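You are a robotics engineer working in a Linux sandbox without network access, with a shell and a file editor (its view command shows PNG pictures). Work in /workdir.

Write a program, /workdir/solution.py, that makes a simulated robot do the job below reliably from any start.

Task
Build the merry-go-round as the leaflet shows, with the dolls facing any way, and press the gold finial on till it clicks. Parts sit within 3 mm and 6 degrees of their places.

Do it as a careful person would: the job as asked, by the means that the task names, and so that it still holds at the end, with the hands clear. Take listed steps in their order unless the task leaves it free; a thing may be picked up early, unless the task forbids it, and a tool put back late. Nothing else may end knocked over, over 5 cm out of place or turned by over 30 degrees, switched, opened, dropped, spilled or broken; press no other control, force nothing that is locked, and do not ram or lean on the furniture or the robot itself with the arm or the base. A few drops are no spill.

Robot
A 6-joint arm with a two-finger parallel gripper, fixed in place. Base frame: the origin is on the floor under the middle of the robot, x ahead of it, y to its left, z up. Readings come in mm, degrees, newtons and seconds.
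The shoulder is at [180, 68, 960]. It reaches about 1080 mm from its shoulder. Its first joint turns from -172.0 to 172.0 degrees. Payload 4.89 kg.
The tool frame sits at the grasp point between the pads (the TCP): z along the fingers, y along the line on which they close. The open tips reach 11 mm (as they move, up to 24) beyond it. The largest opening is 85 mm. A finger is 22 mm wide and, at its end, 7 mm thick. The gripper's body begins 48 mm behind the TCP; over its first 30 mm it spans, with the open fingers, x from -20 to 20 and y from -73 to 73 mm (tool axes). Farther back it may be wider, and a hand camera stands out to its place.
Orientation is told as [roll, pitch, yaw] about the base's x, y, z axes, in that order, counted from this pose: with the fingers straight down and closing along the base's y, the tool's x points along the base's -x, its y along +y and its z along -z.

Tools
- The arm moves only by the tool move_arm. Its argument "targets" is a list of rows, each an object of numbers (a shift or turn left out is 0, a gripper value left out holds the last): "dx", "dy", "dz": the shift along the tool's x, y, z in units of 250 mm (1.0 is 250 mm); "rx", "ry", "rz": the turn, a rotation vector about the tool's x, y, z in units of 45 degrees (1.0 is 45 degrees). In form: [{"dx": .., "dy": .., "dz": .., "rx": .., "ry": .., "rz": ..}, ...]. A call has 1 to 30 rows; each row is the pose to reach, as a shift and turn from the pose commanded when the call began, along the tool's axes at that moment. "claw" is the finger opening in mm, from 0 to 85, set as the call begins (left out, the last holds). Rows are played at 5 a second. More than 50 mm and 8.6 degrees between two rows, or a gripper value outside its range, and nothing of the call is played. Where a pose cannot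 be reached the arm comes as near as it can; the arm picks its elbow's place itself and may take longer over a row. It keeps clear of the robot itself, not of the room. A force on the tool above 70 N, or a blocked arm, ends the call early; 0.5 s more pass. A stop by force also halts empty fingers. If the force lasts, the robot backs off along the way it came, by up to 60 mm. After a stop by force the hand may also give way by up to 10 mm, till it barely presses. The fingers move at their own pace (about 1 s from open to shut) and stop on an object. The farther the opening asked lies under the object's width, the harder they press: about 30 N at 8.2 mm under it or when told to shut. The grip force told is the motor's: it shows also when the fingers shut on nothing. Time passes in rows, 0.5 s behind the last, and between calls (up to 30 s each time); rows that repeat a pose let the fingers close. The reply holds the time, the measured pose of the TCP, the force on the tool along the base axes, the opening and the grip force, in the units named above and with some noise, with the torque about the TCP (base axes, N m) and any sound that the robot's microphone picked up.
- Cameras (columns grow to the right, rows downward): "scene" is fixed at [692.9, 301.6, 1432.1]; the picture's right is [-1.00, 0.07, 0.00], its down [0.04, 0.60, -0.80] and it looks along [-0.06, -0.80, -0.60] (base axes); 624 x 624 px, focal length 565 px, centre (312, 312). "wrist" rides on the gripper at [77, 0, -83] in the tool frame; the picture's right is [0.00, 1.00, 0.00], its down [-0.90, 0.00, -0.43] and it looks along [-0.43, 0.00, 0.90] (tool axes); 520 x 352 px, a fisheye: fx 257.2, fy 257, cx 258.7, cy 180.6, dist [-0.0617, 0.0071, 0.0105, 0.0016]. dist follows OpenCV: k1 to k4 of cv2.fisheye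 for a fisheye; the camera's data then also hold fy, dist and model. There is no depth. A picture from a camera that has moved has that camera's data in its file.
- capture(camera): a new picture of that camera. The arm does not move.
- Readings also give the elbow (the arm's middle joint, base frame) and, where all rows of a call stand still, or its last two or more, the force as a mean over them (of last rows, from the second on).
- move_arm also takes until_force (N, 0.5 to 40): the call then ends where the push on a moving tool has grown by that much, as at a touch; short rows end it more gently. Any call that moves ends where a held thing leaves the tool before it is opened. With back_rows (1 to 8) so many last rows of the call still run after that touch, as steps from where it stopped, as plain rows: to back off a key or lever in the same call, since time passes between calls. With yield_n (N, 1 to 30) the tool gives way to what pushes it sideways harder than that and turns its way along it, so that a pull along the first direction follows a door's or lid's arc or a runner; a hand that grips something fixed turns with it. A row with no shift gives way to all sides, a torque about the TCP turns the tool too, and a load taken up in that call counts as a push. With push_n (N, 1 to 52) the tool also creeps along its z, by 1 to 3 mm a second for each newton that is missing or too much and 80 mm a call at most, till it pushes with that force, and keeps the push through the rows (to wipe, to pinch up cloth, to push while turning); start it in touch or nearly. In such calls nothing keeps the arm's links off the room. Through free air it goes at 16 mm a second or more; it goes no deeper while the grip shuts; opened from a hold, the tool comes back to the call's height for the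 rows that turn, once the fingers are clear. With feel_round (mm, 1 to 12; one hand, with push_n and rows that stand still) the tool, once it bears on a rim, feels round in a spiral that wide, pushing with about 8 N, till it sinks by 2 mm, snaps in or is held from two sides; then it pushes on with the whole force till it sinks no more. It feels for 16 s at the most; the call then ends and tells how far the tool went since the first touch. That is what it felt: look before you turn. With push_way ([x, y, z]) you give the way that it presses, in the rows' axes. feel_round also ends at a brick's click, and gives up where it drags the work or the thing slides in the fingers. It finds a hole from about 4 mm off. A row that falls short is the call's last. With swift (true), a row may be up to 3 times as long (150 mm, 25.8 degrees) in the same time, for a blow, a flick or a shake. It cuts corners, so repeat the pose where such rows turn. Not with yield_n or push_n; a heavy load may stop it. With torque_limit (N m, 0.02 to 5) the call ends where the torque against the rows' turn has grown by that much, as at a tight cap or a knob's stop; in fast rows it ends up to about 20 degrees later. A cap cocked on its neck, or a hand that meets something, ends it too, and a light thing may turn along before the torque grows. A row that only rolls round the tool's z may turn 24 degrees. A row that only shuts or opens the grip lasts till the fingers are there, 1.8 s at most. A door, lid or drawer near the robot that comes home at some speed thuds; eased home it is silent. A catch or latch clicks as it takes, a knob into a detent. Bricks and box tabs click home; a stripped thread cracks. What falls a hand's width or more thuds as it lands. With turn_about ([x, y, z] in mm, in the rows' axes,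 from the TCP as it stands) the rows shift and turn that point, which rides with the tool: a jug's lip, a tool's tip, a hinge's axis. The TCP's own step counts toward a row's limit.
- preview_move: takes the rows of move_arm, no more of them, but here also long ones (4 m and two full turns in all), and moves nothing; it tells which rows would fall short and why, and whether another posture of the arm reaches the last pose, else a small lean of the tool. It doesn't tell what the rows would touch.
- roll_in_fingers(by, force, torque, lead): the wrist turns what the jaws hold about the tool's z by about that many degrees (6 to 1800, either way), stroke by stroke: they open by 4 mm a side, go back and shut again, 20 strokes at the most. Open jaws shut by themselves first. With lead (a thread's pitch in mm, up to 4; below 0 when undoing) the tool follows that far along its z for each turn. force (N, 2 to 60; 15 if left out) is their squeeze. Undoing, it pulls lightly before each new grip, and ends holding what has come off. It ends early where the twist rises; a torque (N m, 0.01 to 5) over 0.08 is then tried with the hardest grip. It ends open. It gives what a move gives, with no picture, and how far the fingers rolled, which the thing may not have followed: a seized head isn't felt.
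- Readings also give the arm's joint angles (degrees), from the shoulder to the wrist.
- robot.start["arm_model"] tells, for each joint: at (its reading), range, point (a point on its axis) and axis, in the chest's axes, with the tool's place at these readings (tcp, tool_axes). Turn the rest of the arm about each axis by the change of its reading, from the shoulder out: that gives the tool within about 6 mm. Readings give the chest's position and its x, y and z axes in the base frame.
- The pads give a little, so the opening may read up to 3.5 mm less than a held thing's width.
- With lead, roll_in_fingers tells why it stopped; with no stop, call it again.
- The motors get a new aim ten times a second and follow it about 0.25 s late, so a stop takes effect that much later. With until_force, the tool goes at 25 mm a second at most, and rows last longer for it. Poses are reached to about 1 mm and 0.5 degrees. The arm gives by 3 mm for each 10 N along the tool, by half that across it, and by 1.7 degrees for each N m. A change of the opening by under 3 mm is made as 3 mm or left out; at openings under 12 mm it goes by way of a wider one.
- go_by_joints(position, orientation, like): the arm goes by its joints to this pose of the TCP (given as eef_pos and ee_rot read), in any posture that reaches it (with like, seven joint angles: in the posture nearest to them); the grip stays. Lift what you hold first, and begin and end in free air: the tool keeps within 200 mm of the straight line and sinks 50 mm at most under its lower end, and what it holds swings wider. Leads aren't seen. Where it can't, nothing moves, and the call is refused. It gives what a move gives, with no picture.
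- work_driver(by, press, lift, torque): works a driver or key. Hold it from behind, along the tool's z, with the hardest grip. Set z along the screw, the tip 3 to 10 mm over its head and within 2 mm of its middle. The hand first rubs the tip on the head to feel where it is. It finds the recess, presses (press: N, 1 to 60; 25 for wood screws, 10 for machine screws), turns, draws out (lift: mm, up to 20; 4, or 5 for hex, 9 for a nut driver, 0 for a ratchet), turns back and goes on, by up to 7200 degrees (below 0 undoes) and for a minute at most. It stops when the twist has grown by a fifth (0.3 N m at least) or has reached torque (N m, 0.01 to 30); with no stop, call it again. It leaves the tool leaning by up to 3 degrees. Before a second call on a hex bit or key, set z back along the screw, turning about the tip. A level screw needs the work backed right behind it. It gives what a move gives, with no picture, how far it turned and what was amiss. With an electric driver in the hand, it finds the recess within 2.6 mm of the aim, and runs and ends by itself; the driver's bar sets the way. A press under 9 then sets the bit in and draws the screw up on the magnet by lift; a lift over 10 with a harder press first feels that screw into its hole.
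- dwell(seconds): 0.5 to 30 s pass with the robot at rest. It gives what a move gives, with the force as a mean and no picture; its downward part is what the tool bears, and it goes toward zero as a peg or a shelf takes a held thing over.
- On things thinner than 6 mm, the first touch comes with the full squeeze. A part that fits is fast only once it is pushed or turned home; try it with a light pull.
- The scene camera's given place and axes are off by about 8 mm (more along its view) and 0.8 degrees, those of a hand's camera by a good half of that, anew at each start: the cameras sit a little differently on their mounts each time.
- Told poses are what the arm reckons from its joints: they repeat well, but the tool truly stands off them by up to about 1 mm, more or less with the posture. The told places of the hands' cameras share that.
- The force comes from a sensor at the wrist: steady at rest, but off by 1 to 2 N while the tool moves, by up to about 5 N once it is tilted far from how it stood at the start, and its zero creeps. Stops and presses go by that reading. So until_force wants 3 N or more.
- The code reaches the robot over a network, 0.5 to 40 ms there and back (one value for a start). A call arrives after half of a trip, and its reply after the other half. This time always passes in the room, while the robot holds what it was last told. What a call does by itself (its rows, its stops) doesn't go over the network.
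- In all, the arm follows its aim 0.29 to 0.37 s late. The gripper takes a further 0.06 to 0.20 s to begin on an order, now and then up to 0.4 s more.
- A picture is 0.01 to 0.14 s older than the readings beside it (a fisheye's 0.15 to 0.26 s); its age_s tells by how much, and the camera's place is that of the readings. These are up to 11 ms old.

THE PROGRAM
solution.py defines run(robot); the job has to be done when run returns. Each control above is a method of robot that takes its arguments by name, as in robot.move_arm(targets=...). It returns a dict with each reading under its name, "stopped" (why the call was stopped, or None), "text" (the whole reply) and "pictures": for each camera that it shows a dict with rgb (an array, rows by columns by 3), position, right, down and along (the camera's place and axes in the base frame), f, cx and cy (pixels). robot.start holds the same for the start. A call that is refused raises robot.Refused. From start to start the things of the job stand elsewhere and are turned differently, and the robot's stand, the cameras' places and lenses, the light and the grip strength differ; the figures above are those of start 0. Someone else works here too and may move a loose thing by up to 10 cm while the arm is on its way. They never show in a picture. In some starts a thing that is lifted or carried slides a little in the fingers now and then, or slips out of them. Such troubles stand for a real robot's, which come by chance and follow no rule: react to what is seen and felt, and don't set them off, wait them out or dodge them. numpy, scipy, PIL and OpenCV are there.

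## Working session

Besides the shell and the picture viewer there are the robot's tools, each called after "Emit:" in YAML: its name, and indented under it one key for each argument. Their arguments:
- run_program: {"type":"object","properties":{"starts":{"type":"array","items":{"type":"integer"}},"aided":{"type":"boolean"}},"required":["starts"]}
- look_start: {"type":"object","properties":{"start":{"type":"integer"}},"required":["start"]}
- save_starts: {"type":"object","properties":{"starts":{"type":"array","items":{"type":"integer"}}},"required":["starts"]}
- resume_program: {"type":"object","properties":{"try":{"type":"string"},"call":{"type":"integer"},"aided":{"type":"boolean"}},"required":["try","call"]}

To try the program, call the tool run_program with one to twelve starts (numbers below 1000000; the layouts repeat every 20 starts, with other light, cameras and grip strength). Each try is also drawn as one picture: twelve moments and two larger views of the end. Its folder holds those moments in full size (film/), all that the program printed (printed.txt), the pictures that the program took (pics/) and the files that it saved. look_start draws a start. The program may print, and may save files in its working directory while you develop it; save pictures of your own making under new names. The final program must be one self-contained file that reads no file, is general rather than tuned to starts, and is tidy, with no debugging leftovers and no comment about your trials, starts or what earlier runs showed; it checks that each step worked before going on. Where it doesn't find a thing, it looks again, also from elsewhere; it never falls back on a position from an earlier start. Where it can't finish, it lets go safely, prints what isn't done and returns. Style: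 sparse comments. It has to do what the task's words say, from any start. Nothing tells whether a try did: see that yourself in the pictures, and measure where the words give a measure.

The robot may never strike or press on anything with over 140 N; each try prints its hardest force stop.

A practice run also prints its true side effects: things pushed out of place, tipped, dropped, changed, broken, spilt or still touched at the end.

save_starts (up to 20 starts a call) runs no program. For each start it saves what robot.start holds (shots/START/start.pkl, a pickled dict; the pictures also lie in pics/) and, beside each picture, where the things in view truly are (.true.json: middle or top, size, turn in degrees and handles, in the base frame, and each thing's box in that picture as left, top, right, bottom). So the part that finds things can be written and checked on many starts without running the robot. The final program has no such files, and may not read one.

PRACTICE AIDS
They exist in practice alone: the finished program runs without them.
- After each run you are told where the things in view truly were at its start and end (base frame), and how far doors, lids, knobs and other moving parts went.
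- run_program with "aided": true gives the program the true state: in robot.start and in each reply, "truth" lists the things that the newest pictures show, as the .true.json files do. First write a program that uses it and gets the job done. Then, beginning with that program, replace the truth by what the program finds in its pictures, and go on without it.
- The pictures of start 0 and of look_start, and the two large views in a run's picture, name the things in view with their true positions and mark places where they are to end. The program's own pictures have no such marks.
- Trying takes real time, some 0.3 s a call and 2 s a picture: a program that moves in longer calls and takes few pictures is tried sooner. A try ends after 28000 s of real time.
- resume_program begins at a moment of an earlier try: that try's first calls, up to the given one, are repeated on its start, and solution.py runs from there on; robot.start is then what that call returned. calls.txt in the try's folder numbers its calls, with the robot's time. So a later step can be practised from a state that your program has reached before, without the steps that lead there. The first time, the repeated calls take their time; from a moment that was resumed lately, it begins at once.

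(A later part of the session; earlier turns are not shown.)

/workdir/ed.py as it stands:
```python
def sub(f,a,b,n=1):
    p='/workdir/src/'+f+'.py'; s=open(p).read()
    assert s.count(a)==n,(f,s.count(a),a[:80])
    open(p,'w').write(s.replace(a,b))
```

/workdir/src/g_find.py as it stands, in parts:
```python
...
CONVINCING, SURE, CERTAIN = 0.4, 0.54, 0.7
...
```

```bash
cd /workdir && cat src/a_base.py src/l_job.py; cat t_sv.py; ls runs/026_start137 runs/026_start137/pics | head -40
```

```text
"""Builds the toy merry-go-round of the leaflet and presses its finial on."""
import itertools
from collections import Counter
from dataclasses import dataclass, field, replace
from functools import lru_cache

import cv2
import numpy as np
from scipy import ndimage as ndi
from scipy.optimize import least_squares, minimize
from scipy.spatial.transform import Rotation

UP = np.array([0.0, 0.0, 1.0])
DOWNWARD = np.diag([-1.0, 1.0, -1.0])


class Trouble(Exception):
    """A step did not work; it may be tried again."""


class Stuck(Exception):
    """The job cannot go on."""


def unit(v):
    return v / (np.linalg.norm(v, axis=-1, keepdims=True) + 1e-12)


def rot(vector):
    return Rotation.from_rotvec(vector, degrees=True).as_matrix()


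def turn_of(matrix):
    return Rotation.from_matrix(matrix).as_rotvec(degrees=True)


def heading(angle):
    return np.array([np.cos(np.radians(angle)), np.sin(np.radians(angle)), 0.0])


def bearing(v):
    return np.degrees(np.arctan2(v[1], v[0]))


def wrap(angle, period=360.0):
    return (angle + period / 2) % period - period / 2


def apart(a, b):
    return float(np.hypot(a[0] - b[0], a[1] - b[1]))


def angle_between(a, b):
    return float(np.degrees(np.arccos(np.clip(unit(a) @ unit(b), -1, 1))))


def swing(a, b):
    """The shortest rotation that takes direction a to b."""
    axis = np.cross(a, b)
    if np.linalg.norm(axis) < 1e-9:
        axis = np.cross(a, [0.6, 0.8, 0.1])
    return rot(unit(axis) * angle_between(a, b))


def attitude(yaw, lean=0.0):
    """Tool axes; a positive lean brings the hand camera over the fingertips."""
    return rot(UP * yaw) @ rot([0, lean, 0]) @ DOWNWARD


def ramp(x, low, high):
    return np.clip((x - low) / (high - low), 0, 1)




# ---------------------------------------------------------------- the job

@dataclass(frozen=True)
class Seat:
    """A part's place: its foot's height when home and where it meets the axle or hole.

    The hand may stop short of home by drop; push is the force that counts as a touch at the entry.
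    """
    kind: str
    foot: float
    entry: float = AXLE_TOP
    drop: float = 0.0
    radius: float = 0.0
    angle: float = 0.0
    push: float = 4.0

    @property
    def rise(self):
        """How far the hand rises from here to be clear of the toy."""
        return max(AXLE_TOP + 20 - self.foot, 60)


RIDERS = (("red tub", "yellow doll", 0), ("red tub", "yellow doll", 180), ("blue tub", "green doll", 90), ("blue tub", "green doll", 270))
SEATS = ([Seat("ring", 18), Seat("deck", 26), Seat("column", 58)]
         + [Seat(tub, 36, 42, 0, SEAT_CIRCLE, angle) for tub, _, angle in RIDERS]
         + [Seat(doll, 41, 58, 5.5, SEAT_CIRCLE, angle) for _, doll, angle in RIDERS]
         + [Seat("pole", 30, 42, 0, POLE_CIRCLE, angle) for angle in (135, 45, 225, 315)]
         + [Seat("canopy", 107), Seat("collar", 157), Seat("finial", 167, drop=7, push=9)])
PATIENCE = 3000.0
PECKS = [0 * UP] + [0.38 * np.sqrt(i) * heading(137.5 * i) for i in range(27)]


class Job(Handler):
    """Builds the toy seat by seat."""

    def __init__(self, robot):
        super().__init__(robot)
        self.done, self.setbacks, self.centre, self.turn, self.pressed = [], Counter(), None, 0.0, False

    def pending(self):
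        return [seat for seat in SEATS if seat not in self.done or (seat.kind == "finial" and not self.pressed)]

    def home(self, seat, above=0.0):
        return Part(seat.kind, self.centre + seat.radius * heading(self.turn + seat.angle) + UP * (seat.foot + above), rot(UP * self.turn), 1.0,
                    sunk=seat.entry - seat.foot if seat.radius and not above else 0.0)

    def goals(self, seat):
        return turned(self.home(seat, seat.drop + 0.01), SHAPES[seat.kind].period or 10)

    def rebuild(self):
        self.built = [Part("plinth", self.centre, np.eye(3), 1.0)] + [self.home(seat) for seat in self.done]

    def settle(self, seat):
        self.done.append(seat)
        self.rebuild()

    def spin_of(self, deck, views):
        """How far the deck seems to have spun: by the colours of its riders or, without any, by its holes."""
        riders = [part for part in self.built if part.kind.endswith(("tub", "doll"))]
        if not riders:
            return wrap(bearing(read_turn(deck, views).R[:, 0]) - self.turn)
        spins = np.arange(-180.0, 180, 2)
        merit = -np.abs(spins) / 300
        for part in riders:
            rim = part.world(np.array([0.8 * part.shape.radius * heading(angle) + 21 * UP for angle in range(0, 360, 30)]))
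            points = deck.p * [1, 1, 0] + (rim - self.centre * [1, 1, 0]) @ rot(spins[:, None] * UP).transpose(0, 2, 1)
            merit += votes(views, part.shape.colour, points)[0].mean(1)
        return spins[merit.argmax()]

    def sight_toy(self, views, shifts=(0 * UP,), reaches=(8, 5, 3, 2, 2)):
        """Measures where the toy stands and how its deck is turned; tells whether the views show it."""
        def fitted(shift, spin=0.0):
            R = rot(UP * spin)
            toy = [part.carried(self.centre + shift - R @ self.centre, R) for part in self.built]
            body = [part for part in toy if part.shape.radius > 30][-1]
            others = toy + ([self.held.carried(*views[0].tool)] if self.held else [])
            return refine(body, views, around(body, (8, 8, 0.5), (0.15, 0.15, 6)), reaches, others)

        fit = max(map(fitted, shifts), key=lambda fit: fit.score)
        spin = self.spin_of(fit, views) if fit.kind == "deck" and len(views) > 1 else 0.0
        if abs(spin) > 6:
            say("  spin?", spin, fit.score)
            fit = max(fit, fitted((fit.p - self.centre) * [1, 1, 0], spin), key=lambda fit: fit.score)
        say("toy", fit.kind, fit.p, "turn", bearing(fit.R[:, 0]), "s", fit.score, "moved", apart(fit.p, self.centre), "| true", true_of(self, "deck"))
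        if fit.score < CONVINCING:
            return False
        self.centre = np.r_[fit.p[:2], self.board.z]
        if fit.kind == "deck":
            self.turn = bearing(fit.R[:, 0])
        self.rebuild()
        return True

    def find_toy(self):
        """Looks at the toy from several sides and gives the views; it may have been pushed, or covered by a part that fell home."""
        views = self.look_round(self.centre + UP * 50, distance=290)
        grid = [np.array([x, y, 0.0]) for x in range(-100, 101, 20) for y in range(-100, 101, 20)]
        covers = [seat for seat in self.pending()[:1] if seat.kind in ("deck", "canopy") and self.missing()[seat.kind] > 0]
        done, centre, turn = list(self.done), self.centre, self.turn
        for pushed, cover in itertools.product((False, True), [None] + covers):
            if cover:
                self.settle(cover)
            if pushed:
                self.sight_toy(views[:1], grid, (14, 8, 4))
            if self.sight_toy(views):
                return views
            self.done, self.centre, self.turn = list(done), centre, turn
            self.rebuild()
        raise Trouble("the toy is not to be seen")

    def sits(self, seat, views):
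        """Whether the views show a part at home."""
        home = self.home(seat, seat.drop if seat.kind == "finial" and not self.pressed else 0.0)
        fit = refine(home, views, around(home, (0.6, 0.6, 0.6), (0.4, 0.4, 3)), (3, 2, 2), self.built)
        if fit.score < SURE:
            fit = refine(home, views, around(home, (2, 2, 2), (1.5, 1.5, 8)), (6, 4, 3, 2), self.built)
        say("sits", seat.kind, seat.angle, "s", fit.score, "off", fit.middle - home.middle, "tilt", angle_between(fit.axis, UP),
            "turn", bearing(read_turn(fit, views).R[:, 0]) - self.turn if fit.shape.period else "")
        return fit.score > 0.25 and np.linalg.norm(fit.middle - home.middle) < 3.5 and angle_between(fit.axis, UP) < 8

    def candidates(self, kind):
        """The loose parts of a kind, the sure ones if there are any, the nearest first."""
        parts = [part for part in self.loose if part.kind == kind and part.score > CONVINCING]
        return sorted([part for part in parts if part.score > SURE] or parts, key=lambda part: apart(part.p, self.arm.chain.points[0]))

    def choose(self, seat):
        """The part to take next with its planner and grip, and whether that grip serves for the seat."""
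        plan = self.planner(self.goals(seat), HOLDS[seat.kind].leans)
        for examined in (False, True):
            if not any(part.score > SURE for part in self.candidates(seat.kind)):
                self.search(seat.kind, next((part.middle for part in self.loose if part.kind == seat.kind), None))
            parts, options = self.candidates(seat.kind), []
            if not parts:
                self.illusions = []
                self.setbacks[seat] += 2
                raise Trouble("it is not to be found")
            for part in parts:
                # A tub on its side is stood up first, so that its opening is seen before it goes in.
                grip = None if part.kind.endswith("tub") and part.stance == "lying" else plan(part)
                options += [(part, plan, grip, True)] if grip else []
                if grip and grip.cost < 16:
                    break
            if options:
                return min(options, key=lambda option: option[2].cost)
            if not examined:
                self.examine(parts[0])
        for part in itertools.chain(parts, itertools.chain.from_iterable(self.in_the_way(part, plan) for part in parts)):
            way = self.way_to_shift(part)
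            if way:
                return (part, *way, False)
        self.doubt(parts[0])
        raise Trouble("the hand cannot get at it")

    def take(self, seat):
        for _ in range(8):
            part, plan, grip, serves = self.choose(seat)
            if self.grasp(part, plan, grip):
                if serves and self.place_for(self.goals(seat)):
                    return
                self.set_down()
        raise Trouble("it could not be taken")

    def line_up(self, held, foot, turn, rises):
        """Brings the held part upright over a point, correcting for the joints' friction while it sinks through the rises."""
        arm, period = self.arm, held.shape.period
        for i, rise in enumerate(rises):
            now = held.carried(*arm.pose)
            error = foot + UP * rise - now.p
            twist = turn_of(swing(now.axis, UP)) + UP * (wrap(turn - bearing(now.R[:, 0]), period) if period else 0)
            if i > 1 and np.linalg.norm(error[:2]) < 0.2 and np.linalg.norm(twist) < 0.4:
                break
            gain = 0.8 if i else 1.0
            R = rot(gain * twist)
            pose = (now.p + error * [gain, gain, 1] + R @ (arm.aim[0] - now.p), R @ arm.aim[1])
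            arm.go(arm.line(*pose, step=6) + [pose])

    def sink(self, held, seat):
        """Lowers the held part till it touches; gives its foot's height over the board."""
        arm = self.arm
        end = seat.foot + seat.drop if seat.radius and seat.drop else seat.foot - 5
        stages = ((max(seat.entry - 22, end), dict(step=1.3, until_force=seat.push)),
                  (seat.foot + 10, dict(step=5, until_force=10, yield_n=2.5)), (end, dict(step=1.5, until_force=5)))
        for level, options in stages:
            way = held.carried(*arm.pose).p[2] - self.board.z - level
            if way > 1.5 and arm.shift(-UP * way, **options):
                break
        if not self.holding():
            raise Trouble("it is no longer in the fingers")
        return held.carried(*arm.pose).p[2] - self.board.z

    def insert(self, seat):
        """Carries the held part to its seat and lowers it home; gives its pose in the tool."""
        arm = self.arm
        for _ in range(3):
            place = self.place_for(self.goals(seat))
            if not place:
                raise Trouble("it sits askew in the fingers")
            self.travel((place[0] + UP * (seat.entry + 15 - seat.foot - seat.drop), place[1]))
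            view, home, before = self.look(), self.home(seat), self.held
            self.sight_held(view)
            if seat.kind not in ("deck", "canopy") and not self.sight_toy([view]) and seat.radius:
                raise Trouble("the deck is not where it was")
            if apart(home.p, self.home(seat).p) < 4 and angle_between(before.axis, self.held.axis) < 3 and np.linalg.norm(before.p - self.held.p) < 4:
                break
        else:
            raise Trouble("it and its seat do not keep still")
        held = self.held.carried(*view.tool).within(*arm.pose)
        spot, height, misses = self.home(seat).p * [1, 1, 0], seat.entry, 0
        while misses < len(PECKS):
            self.line_up(held, spot + PECKS[misses] + UP * (self.board.z + height), self.turn, (8, 6.5, 5.2, 4, 3))
            say("  lined", held.carried(*arm.pose).p - spot - UP * self.board.z, turn_of(swing(held.carried(*arm.pose).axis, UP)))
            reached = self.sink(held, seat)
            say("  sunk", held.carried(*arm.pose).p - spot - UP * self.board.z, "misses", misses)
            if reached < seat.foot - 4.2:
                raise Trouble("it met nothing where its seat should be")
            # A part that has slid in the fingers comes home early, each time at the same height.
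            early = reached < min(seat.foot + 6.8, seat.entry - 6.5) and abs(reached + 1 - height) < 1
            if reached <= seat.foot + seat.drop + 1.8 or early:
                return held
            if reached < height - 5:
                spot, misses = held.carried(*arm.pose).p * [1, 1, 0], 0
            height, misses = min(reached + 1, seat.entry + 6), misses + 1
        raise Trouble("it does not go home")

    def askew(self):
        return wrap(self.board.yaw - self.turn, 180)

    def square_deck(self):
        """Turns the deck back along the board, as far as there is room, by the part that has just gone into it."""
        arm, (p, R), error = self.arm, self.arm.aim, self.askew()
        if abs(error) > 1.2:
            turns = [rot(UP * error * share) for share in np.linspace(0, 1, 3 + int(abs(error)))[1:]]
            poses = [(self.centre + turn @ (p - self.centre), turn @ R) for turn in turns]
            free = self.way_test(arm.gap, self.posts(self.built))
            poses = poses[:5] + list(itertools.takewhile(lambda pose: free([pose, (pose[0] + UP * 60, pose[1])]), poses[5:]))
            arm.play(poses, until_force=8)
            self.turn += wrap(yaw_of(arm.pose[1]) - yaw_of(R))

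    def square_stripes(self, seat, views):
        """Turns a striped part on the axle if it has fallen home askew."""
        arm, hold, seen = self.arm, HOLDS[seat.kind], read_turn(self.home(seat), views)
        say("stripes", seat.kind, wrap(bearing(seen.R[:, 0]) - self.turn, seen.shape.period), "| true", true_of(self, seat.kind))
        if abs(wrap(bearing(seen.R[:, 0]) - self.turn, seen.shape.period)) < 4:
            return
        grip = plan_grip(arm, seen, self.goals(seat)[:1], hold.leans, self.posts(self.built[-1:]), self.ground())
        if not grip:
            raise Trouble("it sits askew and the hand cannot get at it")
        self.travel((grip.pose[0] + UP * seat.rise, grip.pose[1]), claw=grip.opening)
        pose = (grip.pose[0] - (arm.pose[0] - arm.aim[0]), grip.pose[1])
        arm.go(arm.line(*pose, step=5) + [pose], until_force=8)
        arm.set_claw(2 * hold.radius - 9)
        self.held = seen.within(*arm.pose)
        self.line_up(self.held, seen.p, self.turn, (3, 3, 3))
        self.sink(self.held, seat)
        self.release(seat.rise)
        if not self.sits(seat, [self.look()]):
            raise Trouble("it does not sit after the turn")

    def clicked(self):
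        return "snap" in self.arm.heard or "click" in self.arm.heard

    def press_in_grip(self, held, seat):
        arm = self.arm
        for _ in range(6):
            if self.clicked() or held.carried(*arm.pose).p[2] < self.board.z + seat.foot - 3:
                break
            arm.shift(-UP * 3, step=1.0, until_force=25)
        self.pressed = self.clicked()

    def press_from_above(self, seat):
        """Presses on the finial's point with the end of one shut finger."""
        arm, R = self.arm, attitude(yaw_of(self.arm.aim[1]))
        top = self.home(seat).at(SHAPES[seat.kind].height)
        self.travel((top + R[:, 1] * 3.5 + UP * (tip_reach(0) + 25), R), claw=0)
        arm.set_claw(0)
        met = arm.shift(-UP * 42, step=1.0, until_force=34)
        self.pressed = self.clicked() or (met and -5 < arm.pose[0][2] - tip_reach(0) - top[2] < 0.5)
        arm.shift(UP * 50, step=15)
        if not self.pressed:
            raise Trouble("it did not click")

    def fill(self, seat):
        arm = self.arm
        say("=====", seat, self.robot.n)
        self.take(seat)
        arm.heard = ""
        held = self.insert(seat)
        if seat.radius and not seat.drop:
            self.square_deck()
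        if seat.kind == "finial":
            self.press_in_grip(held, seat)
        self.settle(seat)
        self.release(seat.rise)
        if self.room_at(arm.aim) > 6:
            arm.set_claw(85)
        views = [self.look()]
        if not (self.sight_toy(views) and self.sits(seat, views)):
            self.inspect([seat], self.find_toy())

    def inspect(self, seats, views):
        """Checks these seats in views of the toy; a part that is not at home is searched for and counts as loose again."""
        empty = [seat for seat in seats if not self.sits(seat, views) and not self.sits(seat, self.look_round(self.home(seat).middle, 2))]
        for seat in empty:
            self.done.remove(seat)
        self.rebuild()
        self.take_stock(views, self.centre, 220)
        for seat in empty:
            if self.missing()[seat.kind] > 0:
                self.search(seat.kind, self.centre)
            self.loose = [part for part in self.loose if part.kind != seat.kind or part.stance != "upright"
                          or np.linalg.norm(part.middle - self.home(seat).middle) > 3.5]
            if self.missing()[seat.kind] > 0:
                print(f"The {seat.kind} was felt to go home and is seen nowhere else.")
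                self.loose = [part for part in self.loose if part.kind != seat.kind or part.score > SURE]
                self.settle(seat)

    def check_deck(self):
        """Inspects all that the canopy will cover; a deck that has spun is to be turned back by setting a pole anew."""
        self.inspect(self.in_view(), self.find_toy())
        poles = [seat for seat in self.done if seat.kind == "pole" and self.setbacks[seat] < 3]
        if poles and abs(self.askew()) > 4 and self.pending()[0].kind == "canopy":
            seat = min(poles, key=lambda seat: self.setbacks[seat])
            self.done.remove(seat)
            self.rebuild()
            self.loose.append(self.home(seat))

    def in_view(self):
        """The filled seats that a look at the toy can show."""
        kinds = [seat.kind for seat in self.done]
        if "canopy" in kinds:
            return self.done[kinds.index("canopy"):]
        return [seat for seat in self.done if seat.kind != "ring" or "deck" not in kinds]

    def recover(self, seat):
        """Frees the hand after a setback and finds out how things stand."""
        arm, spot, lost = self.arm, self.arm.pose[0], None
        self.back_out()
        if self.held and self.holding():
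            way = self.board.z + AXLE_TOP + 15 - self.held.carried(*arm.pose).p[2]
            if apart(spot, self.centre) < 120 and way > 0:
                arm.shift(UP * (min(way, 45) if seat.radius else way), step=5, until_force=12, yield_n=2.5)
            self.set_down()
        elif self.held:
            lost, self.held = self.held.kind, None
        near = apart(spot, self.centre) < 200
        if lost and not near:
            self.search(lost, spot)
        if near or self.missing()[seat.kind] > 0:
            views = self.find_toy()
            if self.missing()[seat.kind] > 0 and self.sits(seat, views):
                self.settle(seat)
            self.inspect(self.in_view(), views)
            if seat in self.done and seat.kind in ("column", "canopy"):
                self.square_stripes(seat, views)
        if lost and near and self.missing()[lost] > 0:
            self.search(lost, spot)

    def begin(self):
        self.survey()
        if self.missing()["plinth"]:
            self.search("plinth", None)
        plinths = [part for part in self.loose if part.kind == "plinth"]
        if not plinths:
            raise Stuck("the plinth is not to be found")
        self.loose.remove(plinths[0])
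        self.centre, self.turn = np.r_[plinths[0].p[:2], self.board.z], self.board.yaw
        self.rebuild()
        say("plinth", self.centre, "missing", {k: n for k, n in self.missing().items() if n})

    def build(self):
        self.begin()
        upset = inspected = False
        while self.pending():
            seat = self.pending()[0]
            try:
                if upset:
                    self.recover(seat)
                    upset = inspected = False
                elif seat.kind == "canopy" and not inspected:
                    self.check_deck()
                    inspected = True
                else:
                    self.setbacks[seat] += 1
                    inspected = False
                    (self.press_from_above if seat in self.done else self.fill)(seat)
            except Stuck:
                raise
            except Exception as trouble:
                print(f"{seat.kind}: {trouble}")
                say("TROUBLE", seat.kind, trouble)
                self.arm.mishaps.append(self.arm.pose)
                self.setbacks[seat] += upset
                upset = True
            if (self.setbacks[seat] > 7 or (upset and self.arm.reply["time"] > PATIENCE)) and seat in self.pending():
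                raise Stuck(f"the {seat.kind} could not be fitted")

    def stand_clear(self):
        """Sets down what the hand holds and draws back from the table."""
        arm = self.arm
        if self.held and self.holding():
            self.set_down()
        self.held = None
        self.travel((self.board.world([0, -170, 300]), attitude(yaw_of(arm.aim[1]))))


def run(robot):
    job = Job(robot)
    try:
        job.build()
    except Exception as problem:
        print(f"Stopped: {problem}.")
    try:
        if job.board:
            job.stand_clear()
    except Exception as problem:
        print(f"The hand could not draw back: {problem}.")
    left = [seat.kind for seat in job.pending()]
    print(f"Not done: {', '.join(left)}." if left else "The merry-go-round is built.")
from off import *
import io,contextlib
for run in sys.argv[1:]:
    with contextlib.redirect_stdout(io.StringIO()):
        vs,board,fix,b2,later=offline(run,8)
        t=time.time(); poles=find_parts(Counter(pole=4),vs,board,[],fix); sure=[p for p in poles if p.sunk and p.score>CERTAIN]
        rest=find_parts({k:n-len(sure)*(k=='pole') for k,n in KIT.items()},vs,board,sure,fix)
    tr=[p for p,_ in true_parts(int(run.split('start')[1]))]
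    bad=[(p.kind,p.stance,p.middle.round().tolist(),round(p.score,2)) for p in sure+rest if any(q.kind==p.kind for q in tr) and min(apart(q.middle,p.middle) for q in tr if q.kind==p.kind)>6]
    print(run,'poles',[float(round(p.score,2)) for p in poles],'missing',[k for k,n in KIT.items() if sum(p.kind==k and p.score>SURE for p in sure+rest)<n],'wrong',bad,'g',[int(v.grey[0]) for v in vs],flush=True)
runs/026_start137:
calls.txt
film
film.png
pics
printed.txt
solution.py

runs/026_start137/pics:
000_scene.json
000_scene.png
000_wrist.json
000_wrist.png
002_wrist.json
002_wrist.png
005_wrist.json
005_wrist.png
007_wrist.json
007_wrist.png
010_wrist.json
010_wrist.png
012_wrist.json
012_wrist.png
015_wrist.json
015_wrist.png
017_wrist.json
017_wrist.png
029_wrist.json
029_wrist.png
037_wrist.json
037_wrist.png
040_wrist.json
040_wrist.png
058_wrist.json
058_wrist.png
060_wrist.json
060_wrist.png
```

```bash
cd /workdir && cat src/g_find.py src/b_view.py; cat off.py; cat mont.py
```

```text
# ---------------------------------------------------------------- finding parts

KIT = {"plinth": 1, "canopy": 1, "deck": 1, "red tub": 2, "blue tub": 2, "column": 1, "green doll": 2,
       "yellow doll": 2, "finial": 1, "collar": 1, "ring": 1, "pole": 4}
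LOOKALIKES = (("plinth", "canopy", "deck"), ("red tub", "blue tub", "collar", "green doll"),
              ("column", "yellow doll", "finial"), ("ring", "pole"))
CONVINCING, SURE, CERTAIN = 0.4, 0.54, 0.7


class Ground:
    """What a part can rest on: the table, the board, the flat tops of the big parts and the floors of the pole holes."""

    def __init__(self, board, parts=()):
        self.board = board
        self.tops = [(part.p, part.shape.radius, part.at(part.shape.pieces[0][1][-1][1])[2])
                     for part in parts if part.kind in ("plinth", "deck")]
        self.holes = [part.world(POLE_CIRCLE * heading(45 + 90 * i) + 4 * UP) for part in parts if part.kind == "deck" for i in range(4)]

    def level(self, points):
        z = self.board.floor(points)
        for centre, radius, top in self.tops:
            z = np.where(np.linalg.norm(points[..., :2] - centre[:2], axis=-1) < radius, np.maximum(z, top), z)
        for hole in self.holes:
            z = np.where(np.linalg.norm(points[..., :2] - hole[:2], axis=-1) < 6, hole[2], z)
        return z

    def settle(self, part):
        skin = part.world(np.vstack(part.shape.skins))
        return replace(part, p=part.p + UP * (self.level(skin) - skin[:, 2]).max())

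    def prior(self, part):
        """The pose in which a part of this stance would rest here."""
        middle, size = part.middle, max(part.shape.radius, part.shape.height / 2)
        uneven = np.ptp(self.level(middle + size * np.array([heading(a) for a in range(0, 360, 45)]))) > 1
        if part.stance == "lying":
            axis, slack = unit(part.axis * [1, 1, 0]), 10.0 if uneven or part.kind == "finial" else 2.0
            frame, spread = np.array([axis, np.cross(UP, axis), UP]).T, (10, 10, 1.5, 1, slack, 25)
        elif part.stance == "leaning":
            axis, frame, spread = self.leaning_axis(middle, part.shape.radius), np.eye(3), (10, 10, 1.5, 4, 4, 10)
        else:
            axis, frame, spread = UP, np.eye(3), (10, 10, 0.6, 0.6, 0.6, 10)
        likely = replace(part, p=middle - axis * part.shape.height / 2, R=swing(part.axis, axis) @ part.R)
        if part.stance == "upright":
            return replace(likely, p=np.r_[likely.p[:2], self.level(likely.p * [1, 1, 0])]), frame, np.array(spread)
        height = self.settle(part).middle[2] - middle[2]
        return replace(likely, p=likely.p + UP * height), frame, np.array(spread)

    def leaning_axis(self, middle, radius):
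        local = self.board.local(middle)[:2]
        beyond = np.abs(local) - BOARD_HALF
        side = beyond.argmax()
        tilt = np.arctan2(BOARD_THICK, max(beyond[side] - 3, 0) + 0.93 * radius)
        return UP * np.cos(tilt) + self.board.axes[:, side] * np.sign(local[side]) * np.sin(tilt)


def guesses_at(kind, spot, lying, ground):
    shape = SHAPES[kind]

    def guess(axis, stance):
        return ground.settle(Part(kind, spot - axis * shape.height / 2, swing(UP, axis), stance=stance))

    if lying:
        return [guess(heading(a), "lying") for a in np.arange(0, 180 if shape.reversible else 360, 20 if kind == "pole" else 30)]
    inset = ground.board.inset(spot)
    found = []
    if not -shape.radius + 4 < inset < -4:
        found.append(Part(kind, np.r_[spot[:2], ground.level(spot)], np.eye(3), sunk=RACK_HEIGHT * (kind == "pole")))
    if -shape.radius - 8 < inset < 4:
        found.append(guess(ground.leaning_axis(spot, shape.radius), "leaning"))
    return found


def spots_of(kind, lying, views, ground, cells, free):
    """The places where the views agree best on a part's colour."""
    shape = SHAPES[kind]
    body = shape.pieces[0][1][-1][1]
    heights = [shape.radius] if lying else [0.8 * body] if body < 30 else np.array([0.3, 0.6, 0.95]) * body
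    colour = "red" if kind == "canopy" else shape.colour
    cells = cells * [1, 1, 0] + ground.level(cells)[..., None] * UP
    layers = [votes(views, colour, cells + UP * height) for height in heights]
    share = np.float32(np.mean([mean * ramp(weight, 0.05, 0.3) for mean, weight in layers], axis=0))
    step = np.linalg.norm((cells[0, 1] - cells[0, 0])[:2])
    extent = max(shape.radius, shape.height / 2) if lying else shape.radius
    span = np.arange(-int(extent / step) - 3, int(extent / step) + 4) * step
    distance = np.hypot(span, span[:, None])
    disc = ramp(distance, shape.radius + step / 2, shape.radius - step / 2)
    border = (distance > extent + step / 2) * (distance <= span[-1])
    match = cv2.filter2D(share, -1, np.float32(disc / disc.sum() - 0.8 * border / border.sum()))
    if lying:
        match = ndi.gaussian_filter(match, shape.height / 8 / step)
    match *= free
    peaks = np.argwhere((match == ndi.maximum_filter(match, 2 * int(max(shape.radius, 12) / step) + 1)) & (match > 0.1))
    return [(match[i, j], cells[i, j], lying) for i, j in peaks]


def upside_down(part):
    return replace(part, p=part.at(part.shape.height), R=part.R @ rot([180, 0, 0]))


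def hollowness(tub, views):
    """How much darker than its rim the middle of a tub's top looks; a middling value where no view shows it."""
    top = tub.shape.height
    rings = tub.world(np.array([[radius * heading(angle) + top * UP for angle in range(0, 360, 15)] for radius in (8.5, 16.3)]))
    facing = [view for view in views if unit(view.p - tub.at(top)) @ tub.axis > 0.22 and view.shows(view.project(rings)).all()]
    return max((np.median(np.diff(view.sample(view.colour("light"), view.project(rings)), axis=0)) for view in facing), default=0.35)


def fit_loose(part, views, ground, others, reaches=(8, 6, 4, 3, 2)):
    if not views:
        return replace(part, score=0.0)
    inverted = part.stance != "lying" and part.axis[2] < 0
    if inverted:
        part = upside_down(part)
    if part.shape.radius > 30:
        part = refine(part, views, ground.prior, (20, 14, 8), others)
    if part.shape.marks and part.stance != "lying":
        part = read_turn(part, views)
    part = refine(part, views, ground.prior, reaches, others)
    tilt = 90 - abs(90 - angle_between(part.axis, UP))
    stance = "upright" if tilt < 5 else "leaning" if tilt < 55 and part.stance == "leaning" else "lying"
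    if stance != part.stance:
        part = refine(replace(part, stance=stance), views, ground.prior, reaches[-3:], others)
    if part.kind.endswith("tub") and hollowness(upside_down(part), views) + 0.01 * inverted > hollowness(part, views):
        part = upside_down(part)
        part = refine(part, views, around(part, (1, 1, 0.5), (0.5, 0.5, 1)), reaches[-1:], others)
    return part


def showing(views, point, count=4):
    seen = [view for view in views if view.shows(view.project(point[None]))[0]]
    return sorted(seen, key=lambda view: np.linalg.norm(view.p - point))[:count]


def in_sight(view, part, others):
    """Whether a view shows most of a part, near enough to judge by."""
    points = part.world(np.vstack(part.shape.skins))[::3]
    shown = view.shows(view.project(points))
    for other in others:
        if np.linalg.norm(other.middle - view.p) < np.linalg.norm(part.middle - view.p) and other.at(other.shape.height)[2] > part.middle[2]:
            flat, hulls = outlines(other, view.p)
            for hull, _ in hulls:
                shown &= ~inside(hull, flat(points))
    return shown.mean() > 0.8 and np.linalg.norm(part.middle - view.p) < 420


def overlap(a, b):
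    """Whether two parts claim the same room."""
    if min(a.shape.radius, b.shape.radius) < 30 < max(a.shape.radius, b.shape.radius):
        big, small = (a, b) if a.shape.radius > 30 else (b, a)
        return big.kind == "canopy" and apart(big.p, small.middle) < big.shape.radius + 3
    lines = [np.array([part.at(h) for h in np.linspace(0.15, 0.85, 7) * part.shape.height]) for part in (a, b)]
    return np.linalg.norm(lines[0][:, None] - lines[1], axis=-1).min() < 0.75 * (a.shape.radius + b.shape.radius)


def find_parts(wanted, views, board, known, blocked, centre=None, reach=160.0):
    """Finds up to wanted[kind] parts beside the known ones, on the whole table or round a centre."""
    half = BOARD_HALF + 130 if centre is None else np.array([reach, reach])
    u, v = np.meshgrid(np.arange(-half[0], half[0], 3.0), np.arange(-half[1], half[1], 3.0))
    cells = np.stack([u, v, 0 * u], -1) @ board.axes.T + (board.centre if centre is None else centre)
    green = votes(views, "table", cells * [1, 1, 0] + (board.z - BOARD_THICK) * UP)[0]
    on_table = ndi.gaussian_filter(np.maximum(green, board.inset(cells) > 0), 8) > 0.35
    found = []

    def supported(part):
        ends = np.array([part.p, part.at(part.shape.height)])
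        nearest = np.linalg.norm(cells.reshape(-1, 1, 3)[..., :2] - ends[:, :2], axis=-1).argmin(0)
        return on_table.ravel()[nearest].all() and (np.linalg.norm(blocked[:, :2] - part.middle[:2], axis=1) > blocked[:, 2]).all()

    for group in LOOKALIKES:
        others = list(known) + found
        ground = Ground(board, others if group[0] != "plinth" else ())
        free = on_table.copy()
        for x, y, radius, _ in np.vstack([blocked] + [posts_of(part) for part in others if part.kind not in ("plinth", "deck")]):
            free &= (cells[..., 0] - x) ** 2 + (cells[..., 1] - y) ** 2 > radius ** 2
        fits = []
        for kind in (kind for kind in group if wanted[kind] > 0):
            stances = (False,) if SHAPES[kind].radius > 1.2 * SHAPES[kind].height else (False, True)
            spots = [spot for lying in stances for spot in spots_of(kind, lying, views, ground, cells, free)]
            tries = 0
            for _, spot, lying in sorted(spots, key=lambda entry: -entry[0]):
                sure = [fit for fit in fits if fit.score > CERTAIN]
                if tries > 9 + wanted[kind] or sum(fit.kind == kind for fit in sure) >= wanted[kind]:
                    break
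                if not any(apart(fit.middle, spot) < max(fit.shape.radius + 5, 14) for fit in sure):
                    near, tries = showing(views, spot + 10 * UP), tries + 1
                    rough = [refine(guess, near[:2], ground.prior, (9, 5), others) for guess in guesses_at(kind, spot, lying, ground)]
                    rough = sorted(rough, key=lambda fit: -fit.score)[:2]
                    fine = [fit_loose(guess, near, ground, others) for guess in rough]
                    fits += sorted(fine, key=lambda fit: -fit.score)[:1]
        for fit in sorted(fits, key=lambda fit: -fit.score):
            missing = wanted[fit.kind] > sum(part.kind == fit.kind for part in found)
            if missing and fit.score > CONVINCING and supported(fit) and not any(overlap(fit, part) for part in list(known) + found):
                found.append(fit)
    return found
# ---------------------------------------------------------------- pictures

def greenness(r, g, b):
    return np.log(g) - 0.55 * np.log(r) - 0.45 * np.log(b)


def pale(r, g, b):
    return ramp(r, 1.15, 1.45) * ramp(-greenness(r, g, b), -0.14, -0.08)


COLOURS = {
    "table": lambda r, g, b: ramp(greenness(r, g, b), 0.04, 0.11) * ramp(-np.abs(np.log(r / b)), -0.6, -0.4) * ramp(g / r, 0.9, 1.0),
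    "grey": lambda r, g, b: ramp(-np.abs(greenness(r, g, b)), -0.1, -0.06) * ramp(-np.abs(np.log(r / b) + 0.05), -0.5, -0.35) * ramp(g, 0.3, 0.4),
    "teal": lambda r, g, b: ramp((np.minimum(g, b) - r) / g, 0.15, 0.35) * ramp(g / b, 0.72, 0.85),
    "red": lambda r, g, b: ramp((r - np.maximum(g, b)) / r, 0.18, 0.42) * ramp((b - g) / r, -0.22, -0.12) * ramp((g - b) / r, -0.2, -0.1),
    "blue": lambda r, g, b: np.interp((b - np.maximum(r, g)) / b, (0.12, 0.28, 0.55), (0, 0.55, 1.25)),
    "green": lambda r, g, b: ramp((g - np.maximum(r, b)) / g, 0.17, 0.33),
    "yellow": lambda r, g, b: (0.6 * ramp((r - b) / r, 0.4, 0.62) * ramp((g - b) / r, 0.16, 0.3)
                               + 0.5 * ramp((r - b) / r, 0.16, 0.3) * ramp((g - b) / r, 0.08, 0.16) * ramp(r / g, 0.95, 1.05)),
    "warm": lambda r, g, b: ramp((r - b) / r, 0.16, 0.34) * ramp(r / g, 0.95, 1.08),
    "striped": lambda r, g, b: 0.6 * COLOURS["warm"](r, g, b) + 0.6 * ramp((r - b) / r, 0.4, 0.62) * ramp((g - b) / r, 0.05, 0.16),
    "orange": lambda r, g, b: -g / r,
    "head": lambda r, g, b: np.interp(g / r, (0.36, 0.48, 0.76, 0.88), (0, 1, 1, 0)) * ramp((g - b) / r, 0.04, 0.12) * ramp(b / r, 0.08, 0.18),
    "paper": pale,
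    "white": lambda r, g, b: pale(r, g, b) * ramp(b / r, 0.7, 0.85),
    "wood": lambda r, g, b: (np.maximum(pale(r, g, b) * ramp(-b / r, -0.98, -0.9), ramp((r - b) / r, 0.1, 0.24) * ramp(r / g, 0.96, 1.04))
                             * ramp(g / r, 0.55, 0.68)),
    "canopy": lambda r, g, b: np.maximum(COLOURS["red"](r, g, b), np.maximum(pale(r, g, b), COLOURS["wood"](r, g, b))),
    "light": lambda r, g, b: 1.8 * np.log((r + g + b) / 3),
    "plain": lambda r, g, b: -4 * np.hypot(np.log(r / b) - 0.03, 2.5 * greenness(r, g, b)),
    "chalk": lambda r, g, b: ramp(r, 0.6, 0.9) * ramp(-np.abs(greenness(r, g, b)), -0.13, -0.08) * ramp(b / r, 0.6, 0.74),
    "pink": lambda r, g, b: ramp((r - g) / r, 0.15, 0.25) * ramp((b - g) / r, 0.03, 0.09),
}


class View:
    """One picture with its camera."""

    def __init__(self, picture, mount=np.zeros(6), tool=None, gap=85.0):
        self.rgb = np.asarray(picture["rgb"])[..., :3].astype(np.float32)
        self.told_p = np.array(picture["position"], float)
        self.told_R = Rotation.from_matrix(np.array([picture[k] for k in ("right", "down", "along")]).T).as_matrix()
        self.f = np.array([picture["f"], picture.get("fy", picture["f"])])
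        self.c = np.array([picture["cx"], picture["cy"]])
        self.k = picture.get("dist")
        self.tool, self.gap = tool, gap
        self.open = np.ones(self.rgb.shape[:2], np.float32)
        self.grey, self.maps = np.full(3, 110.0, np.float32), {}
        self.remount(mount)
        if self.k is not None:
            rows, columns = np.indices(self.open.shape)
            self.open[np.hypot(columns - self.c[0], rows - self.c[1]) > 0.96 * self.f[0]] = 0
        if tool is not None:
            for low, high in hand_boxes(gap, fingers_only=True):
                self.blank(box_corners(low - 1.5, high + 1.5) @ tool[1].T + tool[0])

    def remount(self, mount):
        self.p = self.told_p + self.told_R @ mount[:3]
        self.R = self.told_R @ rot(mount[3:])

    def _radial(self, t):
        s = t * t
        return 1 + s * (self.k[0] + s * (self.k[1] + s * (self.k[2] + s * self.k[3])))

    def project(self, points):
        q = (points - self.p) @ self.R
        if self.k is None:
            return q[..., :2] / np.maximum(q[..., 2:], 1.0) * self.f + self.c
        r = np.hypot(q[..., 0], q[..., 1]) + 1e-9
        t = np.minimum(np.arctan2(r, q[..., 2]), 1.5)
        return q[..., :2] * (t * self._radial(t) / r)[..., None] * self.f + self.c

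    def ray(self, uv):
        a = (np.asarray(uv, float) - self.c) / self.f
        if self.k is None:
            return unit(np.concatenate([a, np.ones_like(a[..., :1])], -1)) @ self.R.T
        r = t = np.linalg.norm(a, axis=-1, keepdims=True) + 1e-9
        for _ in range(8):
            t = r / self._radial(t)
        return np.concatenate([a / r * np.sin(t), np.cos(t)], -1) @ self.R.T

    def on_level(self, uv, z):
        d = self.ray(uv)
        return self.p + d * ((z - self.p[2]) / np.minimum(d[..., 2:], -0.02))

    @staticmethod
    def sample(image, uv, how=cv2.INTER_LINEAR):
        flat = np.asarray(uv, np.float32).reshape(-1, 2)
        rows = np.pad(flat, ((0, -len(flat) % 256 or 256), (0, 0))).reshape(-1, 256, 2)
        out = cv2.remap(image, rows, None, how).reshape((-1,) + image.shape[2:])
        return out[:len(flat)].reshape(np.shape(uv)[:-1] + image.shape[2:])

    def shows(self, uv):
        return self.sample(self.open, uv) > 0.99

    def balance(self, board, fallback):
        """Takes the board's grey as the measure of the light's colour and strength."""
        u, v = np.meshgrid(np.linspace(-410, 410, 83), np.linspace(-150, 150, 31))
        points = board.world(np.stack([u, v, 0 * u], -1).reshape(-1, 3))
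        pixels = np.round(self.project(points) / 3) * 3
        pixels = np.unique(pixels[self.shows(pixels)], axis=0)
        rgb = self.sample(self.rgb, pixels) + 1
        logs = np.log(rgb / fallback * fallback.mean())
        plain = (np.abs(logs[:, 1] - 0.55 * logs[:, 0] - 0.45 * logs[:, 2]) < 0.08) & (np.abs(logs[:, 0] - logs[:, 2]) < 0.4)
        rgb = rgb[plain & (rgb.mean(1) > 35) & (rgb.mean(1) < 175)]
        self.grey, self.maps = np.median(rgb, axis=0) if len(rgb) > 40 else fallback, {}

    def colour(self, name):
        if name not in self.maps:
            if "rgb" not in self.maps:
                tint = self.grey / self.grey.mean() / np.float32([0.95, 1.0, 1.05])
                self.maps["rgb"] = (cv2.GaussianBlur(self.rgb, (0, 0), 0.7) / tint + 4) / (self.grey.mean() + 4)
            self.maps[name] = np.float32(COLOURS[name](*np.moveaxis(self.maps["rgb"], -1, 0)))
        return self.maps[name]

    def blank(self, edges):
        """Leaves out the part of the picture that a convex body covers."""
        steps = np.linspace(0, 1, 7)[:, None, None, None]
        points = (edges[:, None] * steps + edges[None] * (1 - steps)).reshape(-1, 3)
        points = points[(points - self.p) @ self.R[:, 2] > 5]
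        if len(points) > 2:
            hull = cv2.convexHull(self.project(points).clip(-4000, 4000).astype(np.float32))
            cv2.fillConvexPoly(self.open, np.round(hull).astype(np.int32), 0)


from dev import *
import dev, sys
from PIL import Image
def pic(f):
    c=json.load(open(f[:-3]+'json')); c['rgb']=np.array(Image.open(f).convert('RGB')); return c
def offline(run,last=None):
    fs=sorted(glob.glob(f'runs/{run}/pics/*_wrist.png'),key=lambda f:int(f.split('/')[-1].split('_')[0]))
    st=pickle.load(open('shots/0/start.pkl','rb')); w=View(st['pictures']['wrist']); p,R=tool_of(st); cam=(R.T@(w.told_p-p),R.T@w.told_R)
    def view(f,mount):
        c=pic(f); t=View(c); R=t.told_R@cam[1].T; return View(c,mount,(t.told_p-R@cam[0],R),85)
    scene=View(pic(sorted(glob.glob(f'runs/{run}/pics/*_scene.png'))[0])); board=board_in_scene(scene); grey=np.full(3,110.)
    vs=[]
    for f in fs[1:8]:
        v=view(f,np.zeros(6)); v.balance(board,grey); grey=v.grey; vs.append(v)
    _,board,ag,err=calibrate(vs,board)
    for v in vs+[scene]: v.balance(board,grey)
    fix=np.vstack([leaflet_posts(board,find_leaflet(vs+[scene],board)),cloth_posts(vs,board)])
    mount,b2,_,_=calibrate([view(f,np.zeros(6)) for f in fs[1:8]],board,747.7)
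    later={}
    for f in fs[8:last]:
        v=view(f,mount); v.balance(b2,grey); grey=v.grey; later[int(f.split('/')[-1].split('_')[0])]=v
    return vs,board,fix,b2,later
if __name__=='__main__':
    vs,board,fix,b2,later=offline(sys.argv[1],140)
    print([v.grey.round() for v in vs])
    for p in find_parts(KIT,vs,board,[],fix): print(p.kind,p.stance,p.middle.round(),round(p.score,2),p.sunk)
    for n in (435,461,505,528,530,543,569,571,573,578,603,605,607,609,611,615):
        if n in later:
            v=later[n]; ps=[Part('pole',np.array([x,y,747.7]),np.eye(3),sunk=18.) for x,y in((824,-187),(856,-219))]
            print(n,v.grey.round(),[round(fit_loose(p,[v],Ground(b2),[]).score,2) for p in ps],[round(q.score,2) for q in find_parts(Counter(['pole']*2),[v],b2,[],fix,ps[1].p*[1,1,0],100)])
import sys
from PIL import Image, ImageDraw
def mont(files,out,cols=2,s=1.0,crop=None):
    ims=[Image.open(f).convert('RGB') for f in files]
    if crop: ims=[i.crop(crop) for i in ims]
    ims=[i.resize((int(i.width*s),int(i.height*s)),Image.LANCZOS) for i in ims]
    w=max(i.width for i in ims);h=max(i.height for i in ims)
    W=Image.new('RGB',(w*cols,h*((len(ims)+cols-1)//cols)))
    for k,(i,f) in enumerate(zip(ims,files)):
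        ImageDraw.Draw(i).text((3,3),f.split('/')[-1],fill=(255,255,0)); W.paste(i,((k%cols)*w,(k//cols)*h))
    W.save(out)
if __name__=='__main__':
    a=sys.argv[1:]
    crop=None
    if a[0].startswith('crop='): crop=tuple(map(int,a.pop(0)[5:].split(',')))
    mont(a[3:],a[0],int(a[1]),float(a[2]),crop)
```

```bash
cd /workdir && cat > /tmp/e.py <<'E'
from ed import sub
sub('j_cell', "if pole.sunk and pole.score > CERTAIN]", "if pole.sunk and pole.score > SURE]")
E
cp /tmp/e.py e_tmp.py && ./py e_tmp.py; rm e_tmp.py; sed -i 's/p.sunk and p.score>CERTAIN/p.sunk and p.score>SURE/' t_sv.py; cat runs/026_start137/printed.txt | tail -20; ./py mont.py /tmp/m.png 3 1.0 runs/026_start137/pics/000_scene.png runs/026_start137/pics/00[257]_wrist.png runs/026_start137/pics/01[0257]_wrist.png
```

```text
    part, plan, grip, serves = self.choose(seat)
                               ~~~~~~~~~~~^^^^^^
  File "solution.py", line 1793, in choose
    self.search(seat.kind, next((part.middle for part in self.loose if part.kind == seat.kind), None))
    ~~~~~~~~~~~^^^^^^^^^^^^^^^^^^^^^^^^^^^^^^^^^^^^^^^^^^^^^^^^^^^^^^^^^^^^^^^^^^^^^^^^^^^^^^^^^^^^^^^
  File "solution.py", line 1482, in search
    self.take_stock(views, centre, 220)
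    ~~~~~~~~~~~~~~~^^^^^^^^^^^^^^^^^^^^
  File "solution.py", line 1470, in take_stock
    for part in find_parts(self.missing(), views, self.board, sure, self.fixtures, centre, reach):
                ~~~~~~~~~~^^^^^^^^^^^^^^^^^^^^^^^^^^^^^^^^^^^^^^^^^^^^^^^^^^^^^^^^^^^^^^^^^^^^^^^
  File "solution.py", line 901, in find_parts
    fine = [fit_loose(guess, near, ground, others) for guess in rough]
            ~~~~~~~~~^^^^^^^^^^^^^^^^^^^^^^^^^^^^^
  File "solution.py", line 830, in fit_loose
    part = read_turn(part, views)
  File "solution.py", line 620, in read_turn
    outward, toward = np.array([heading(a) for a in angles]), unit(views[0].p - part.at(height)) @ part.R
                                                                   ~~~~~^^^
IndexError: list index out of range
```

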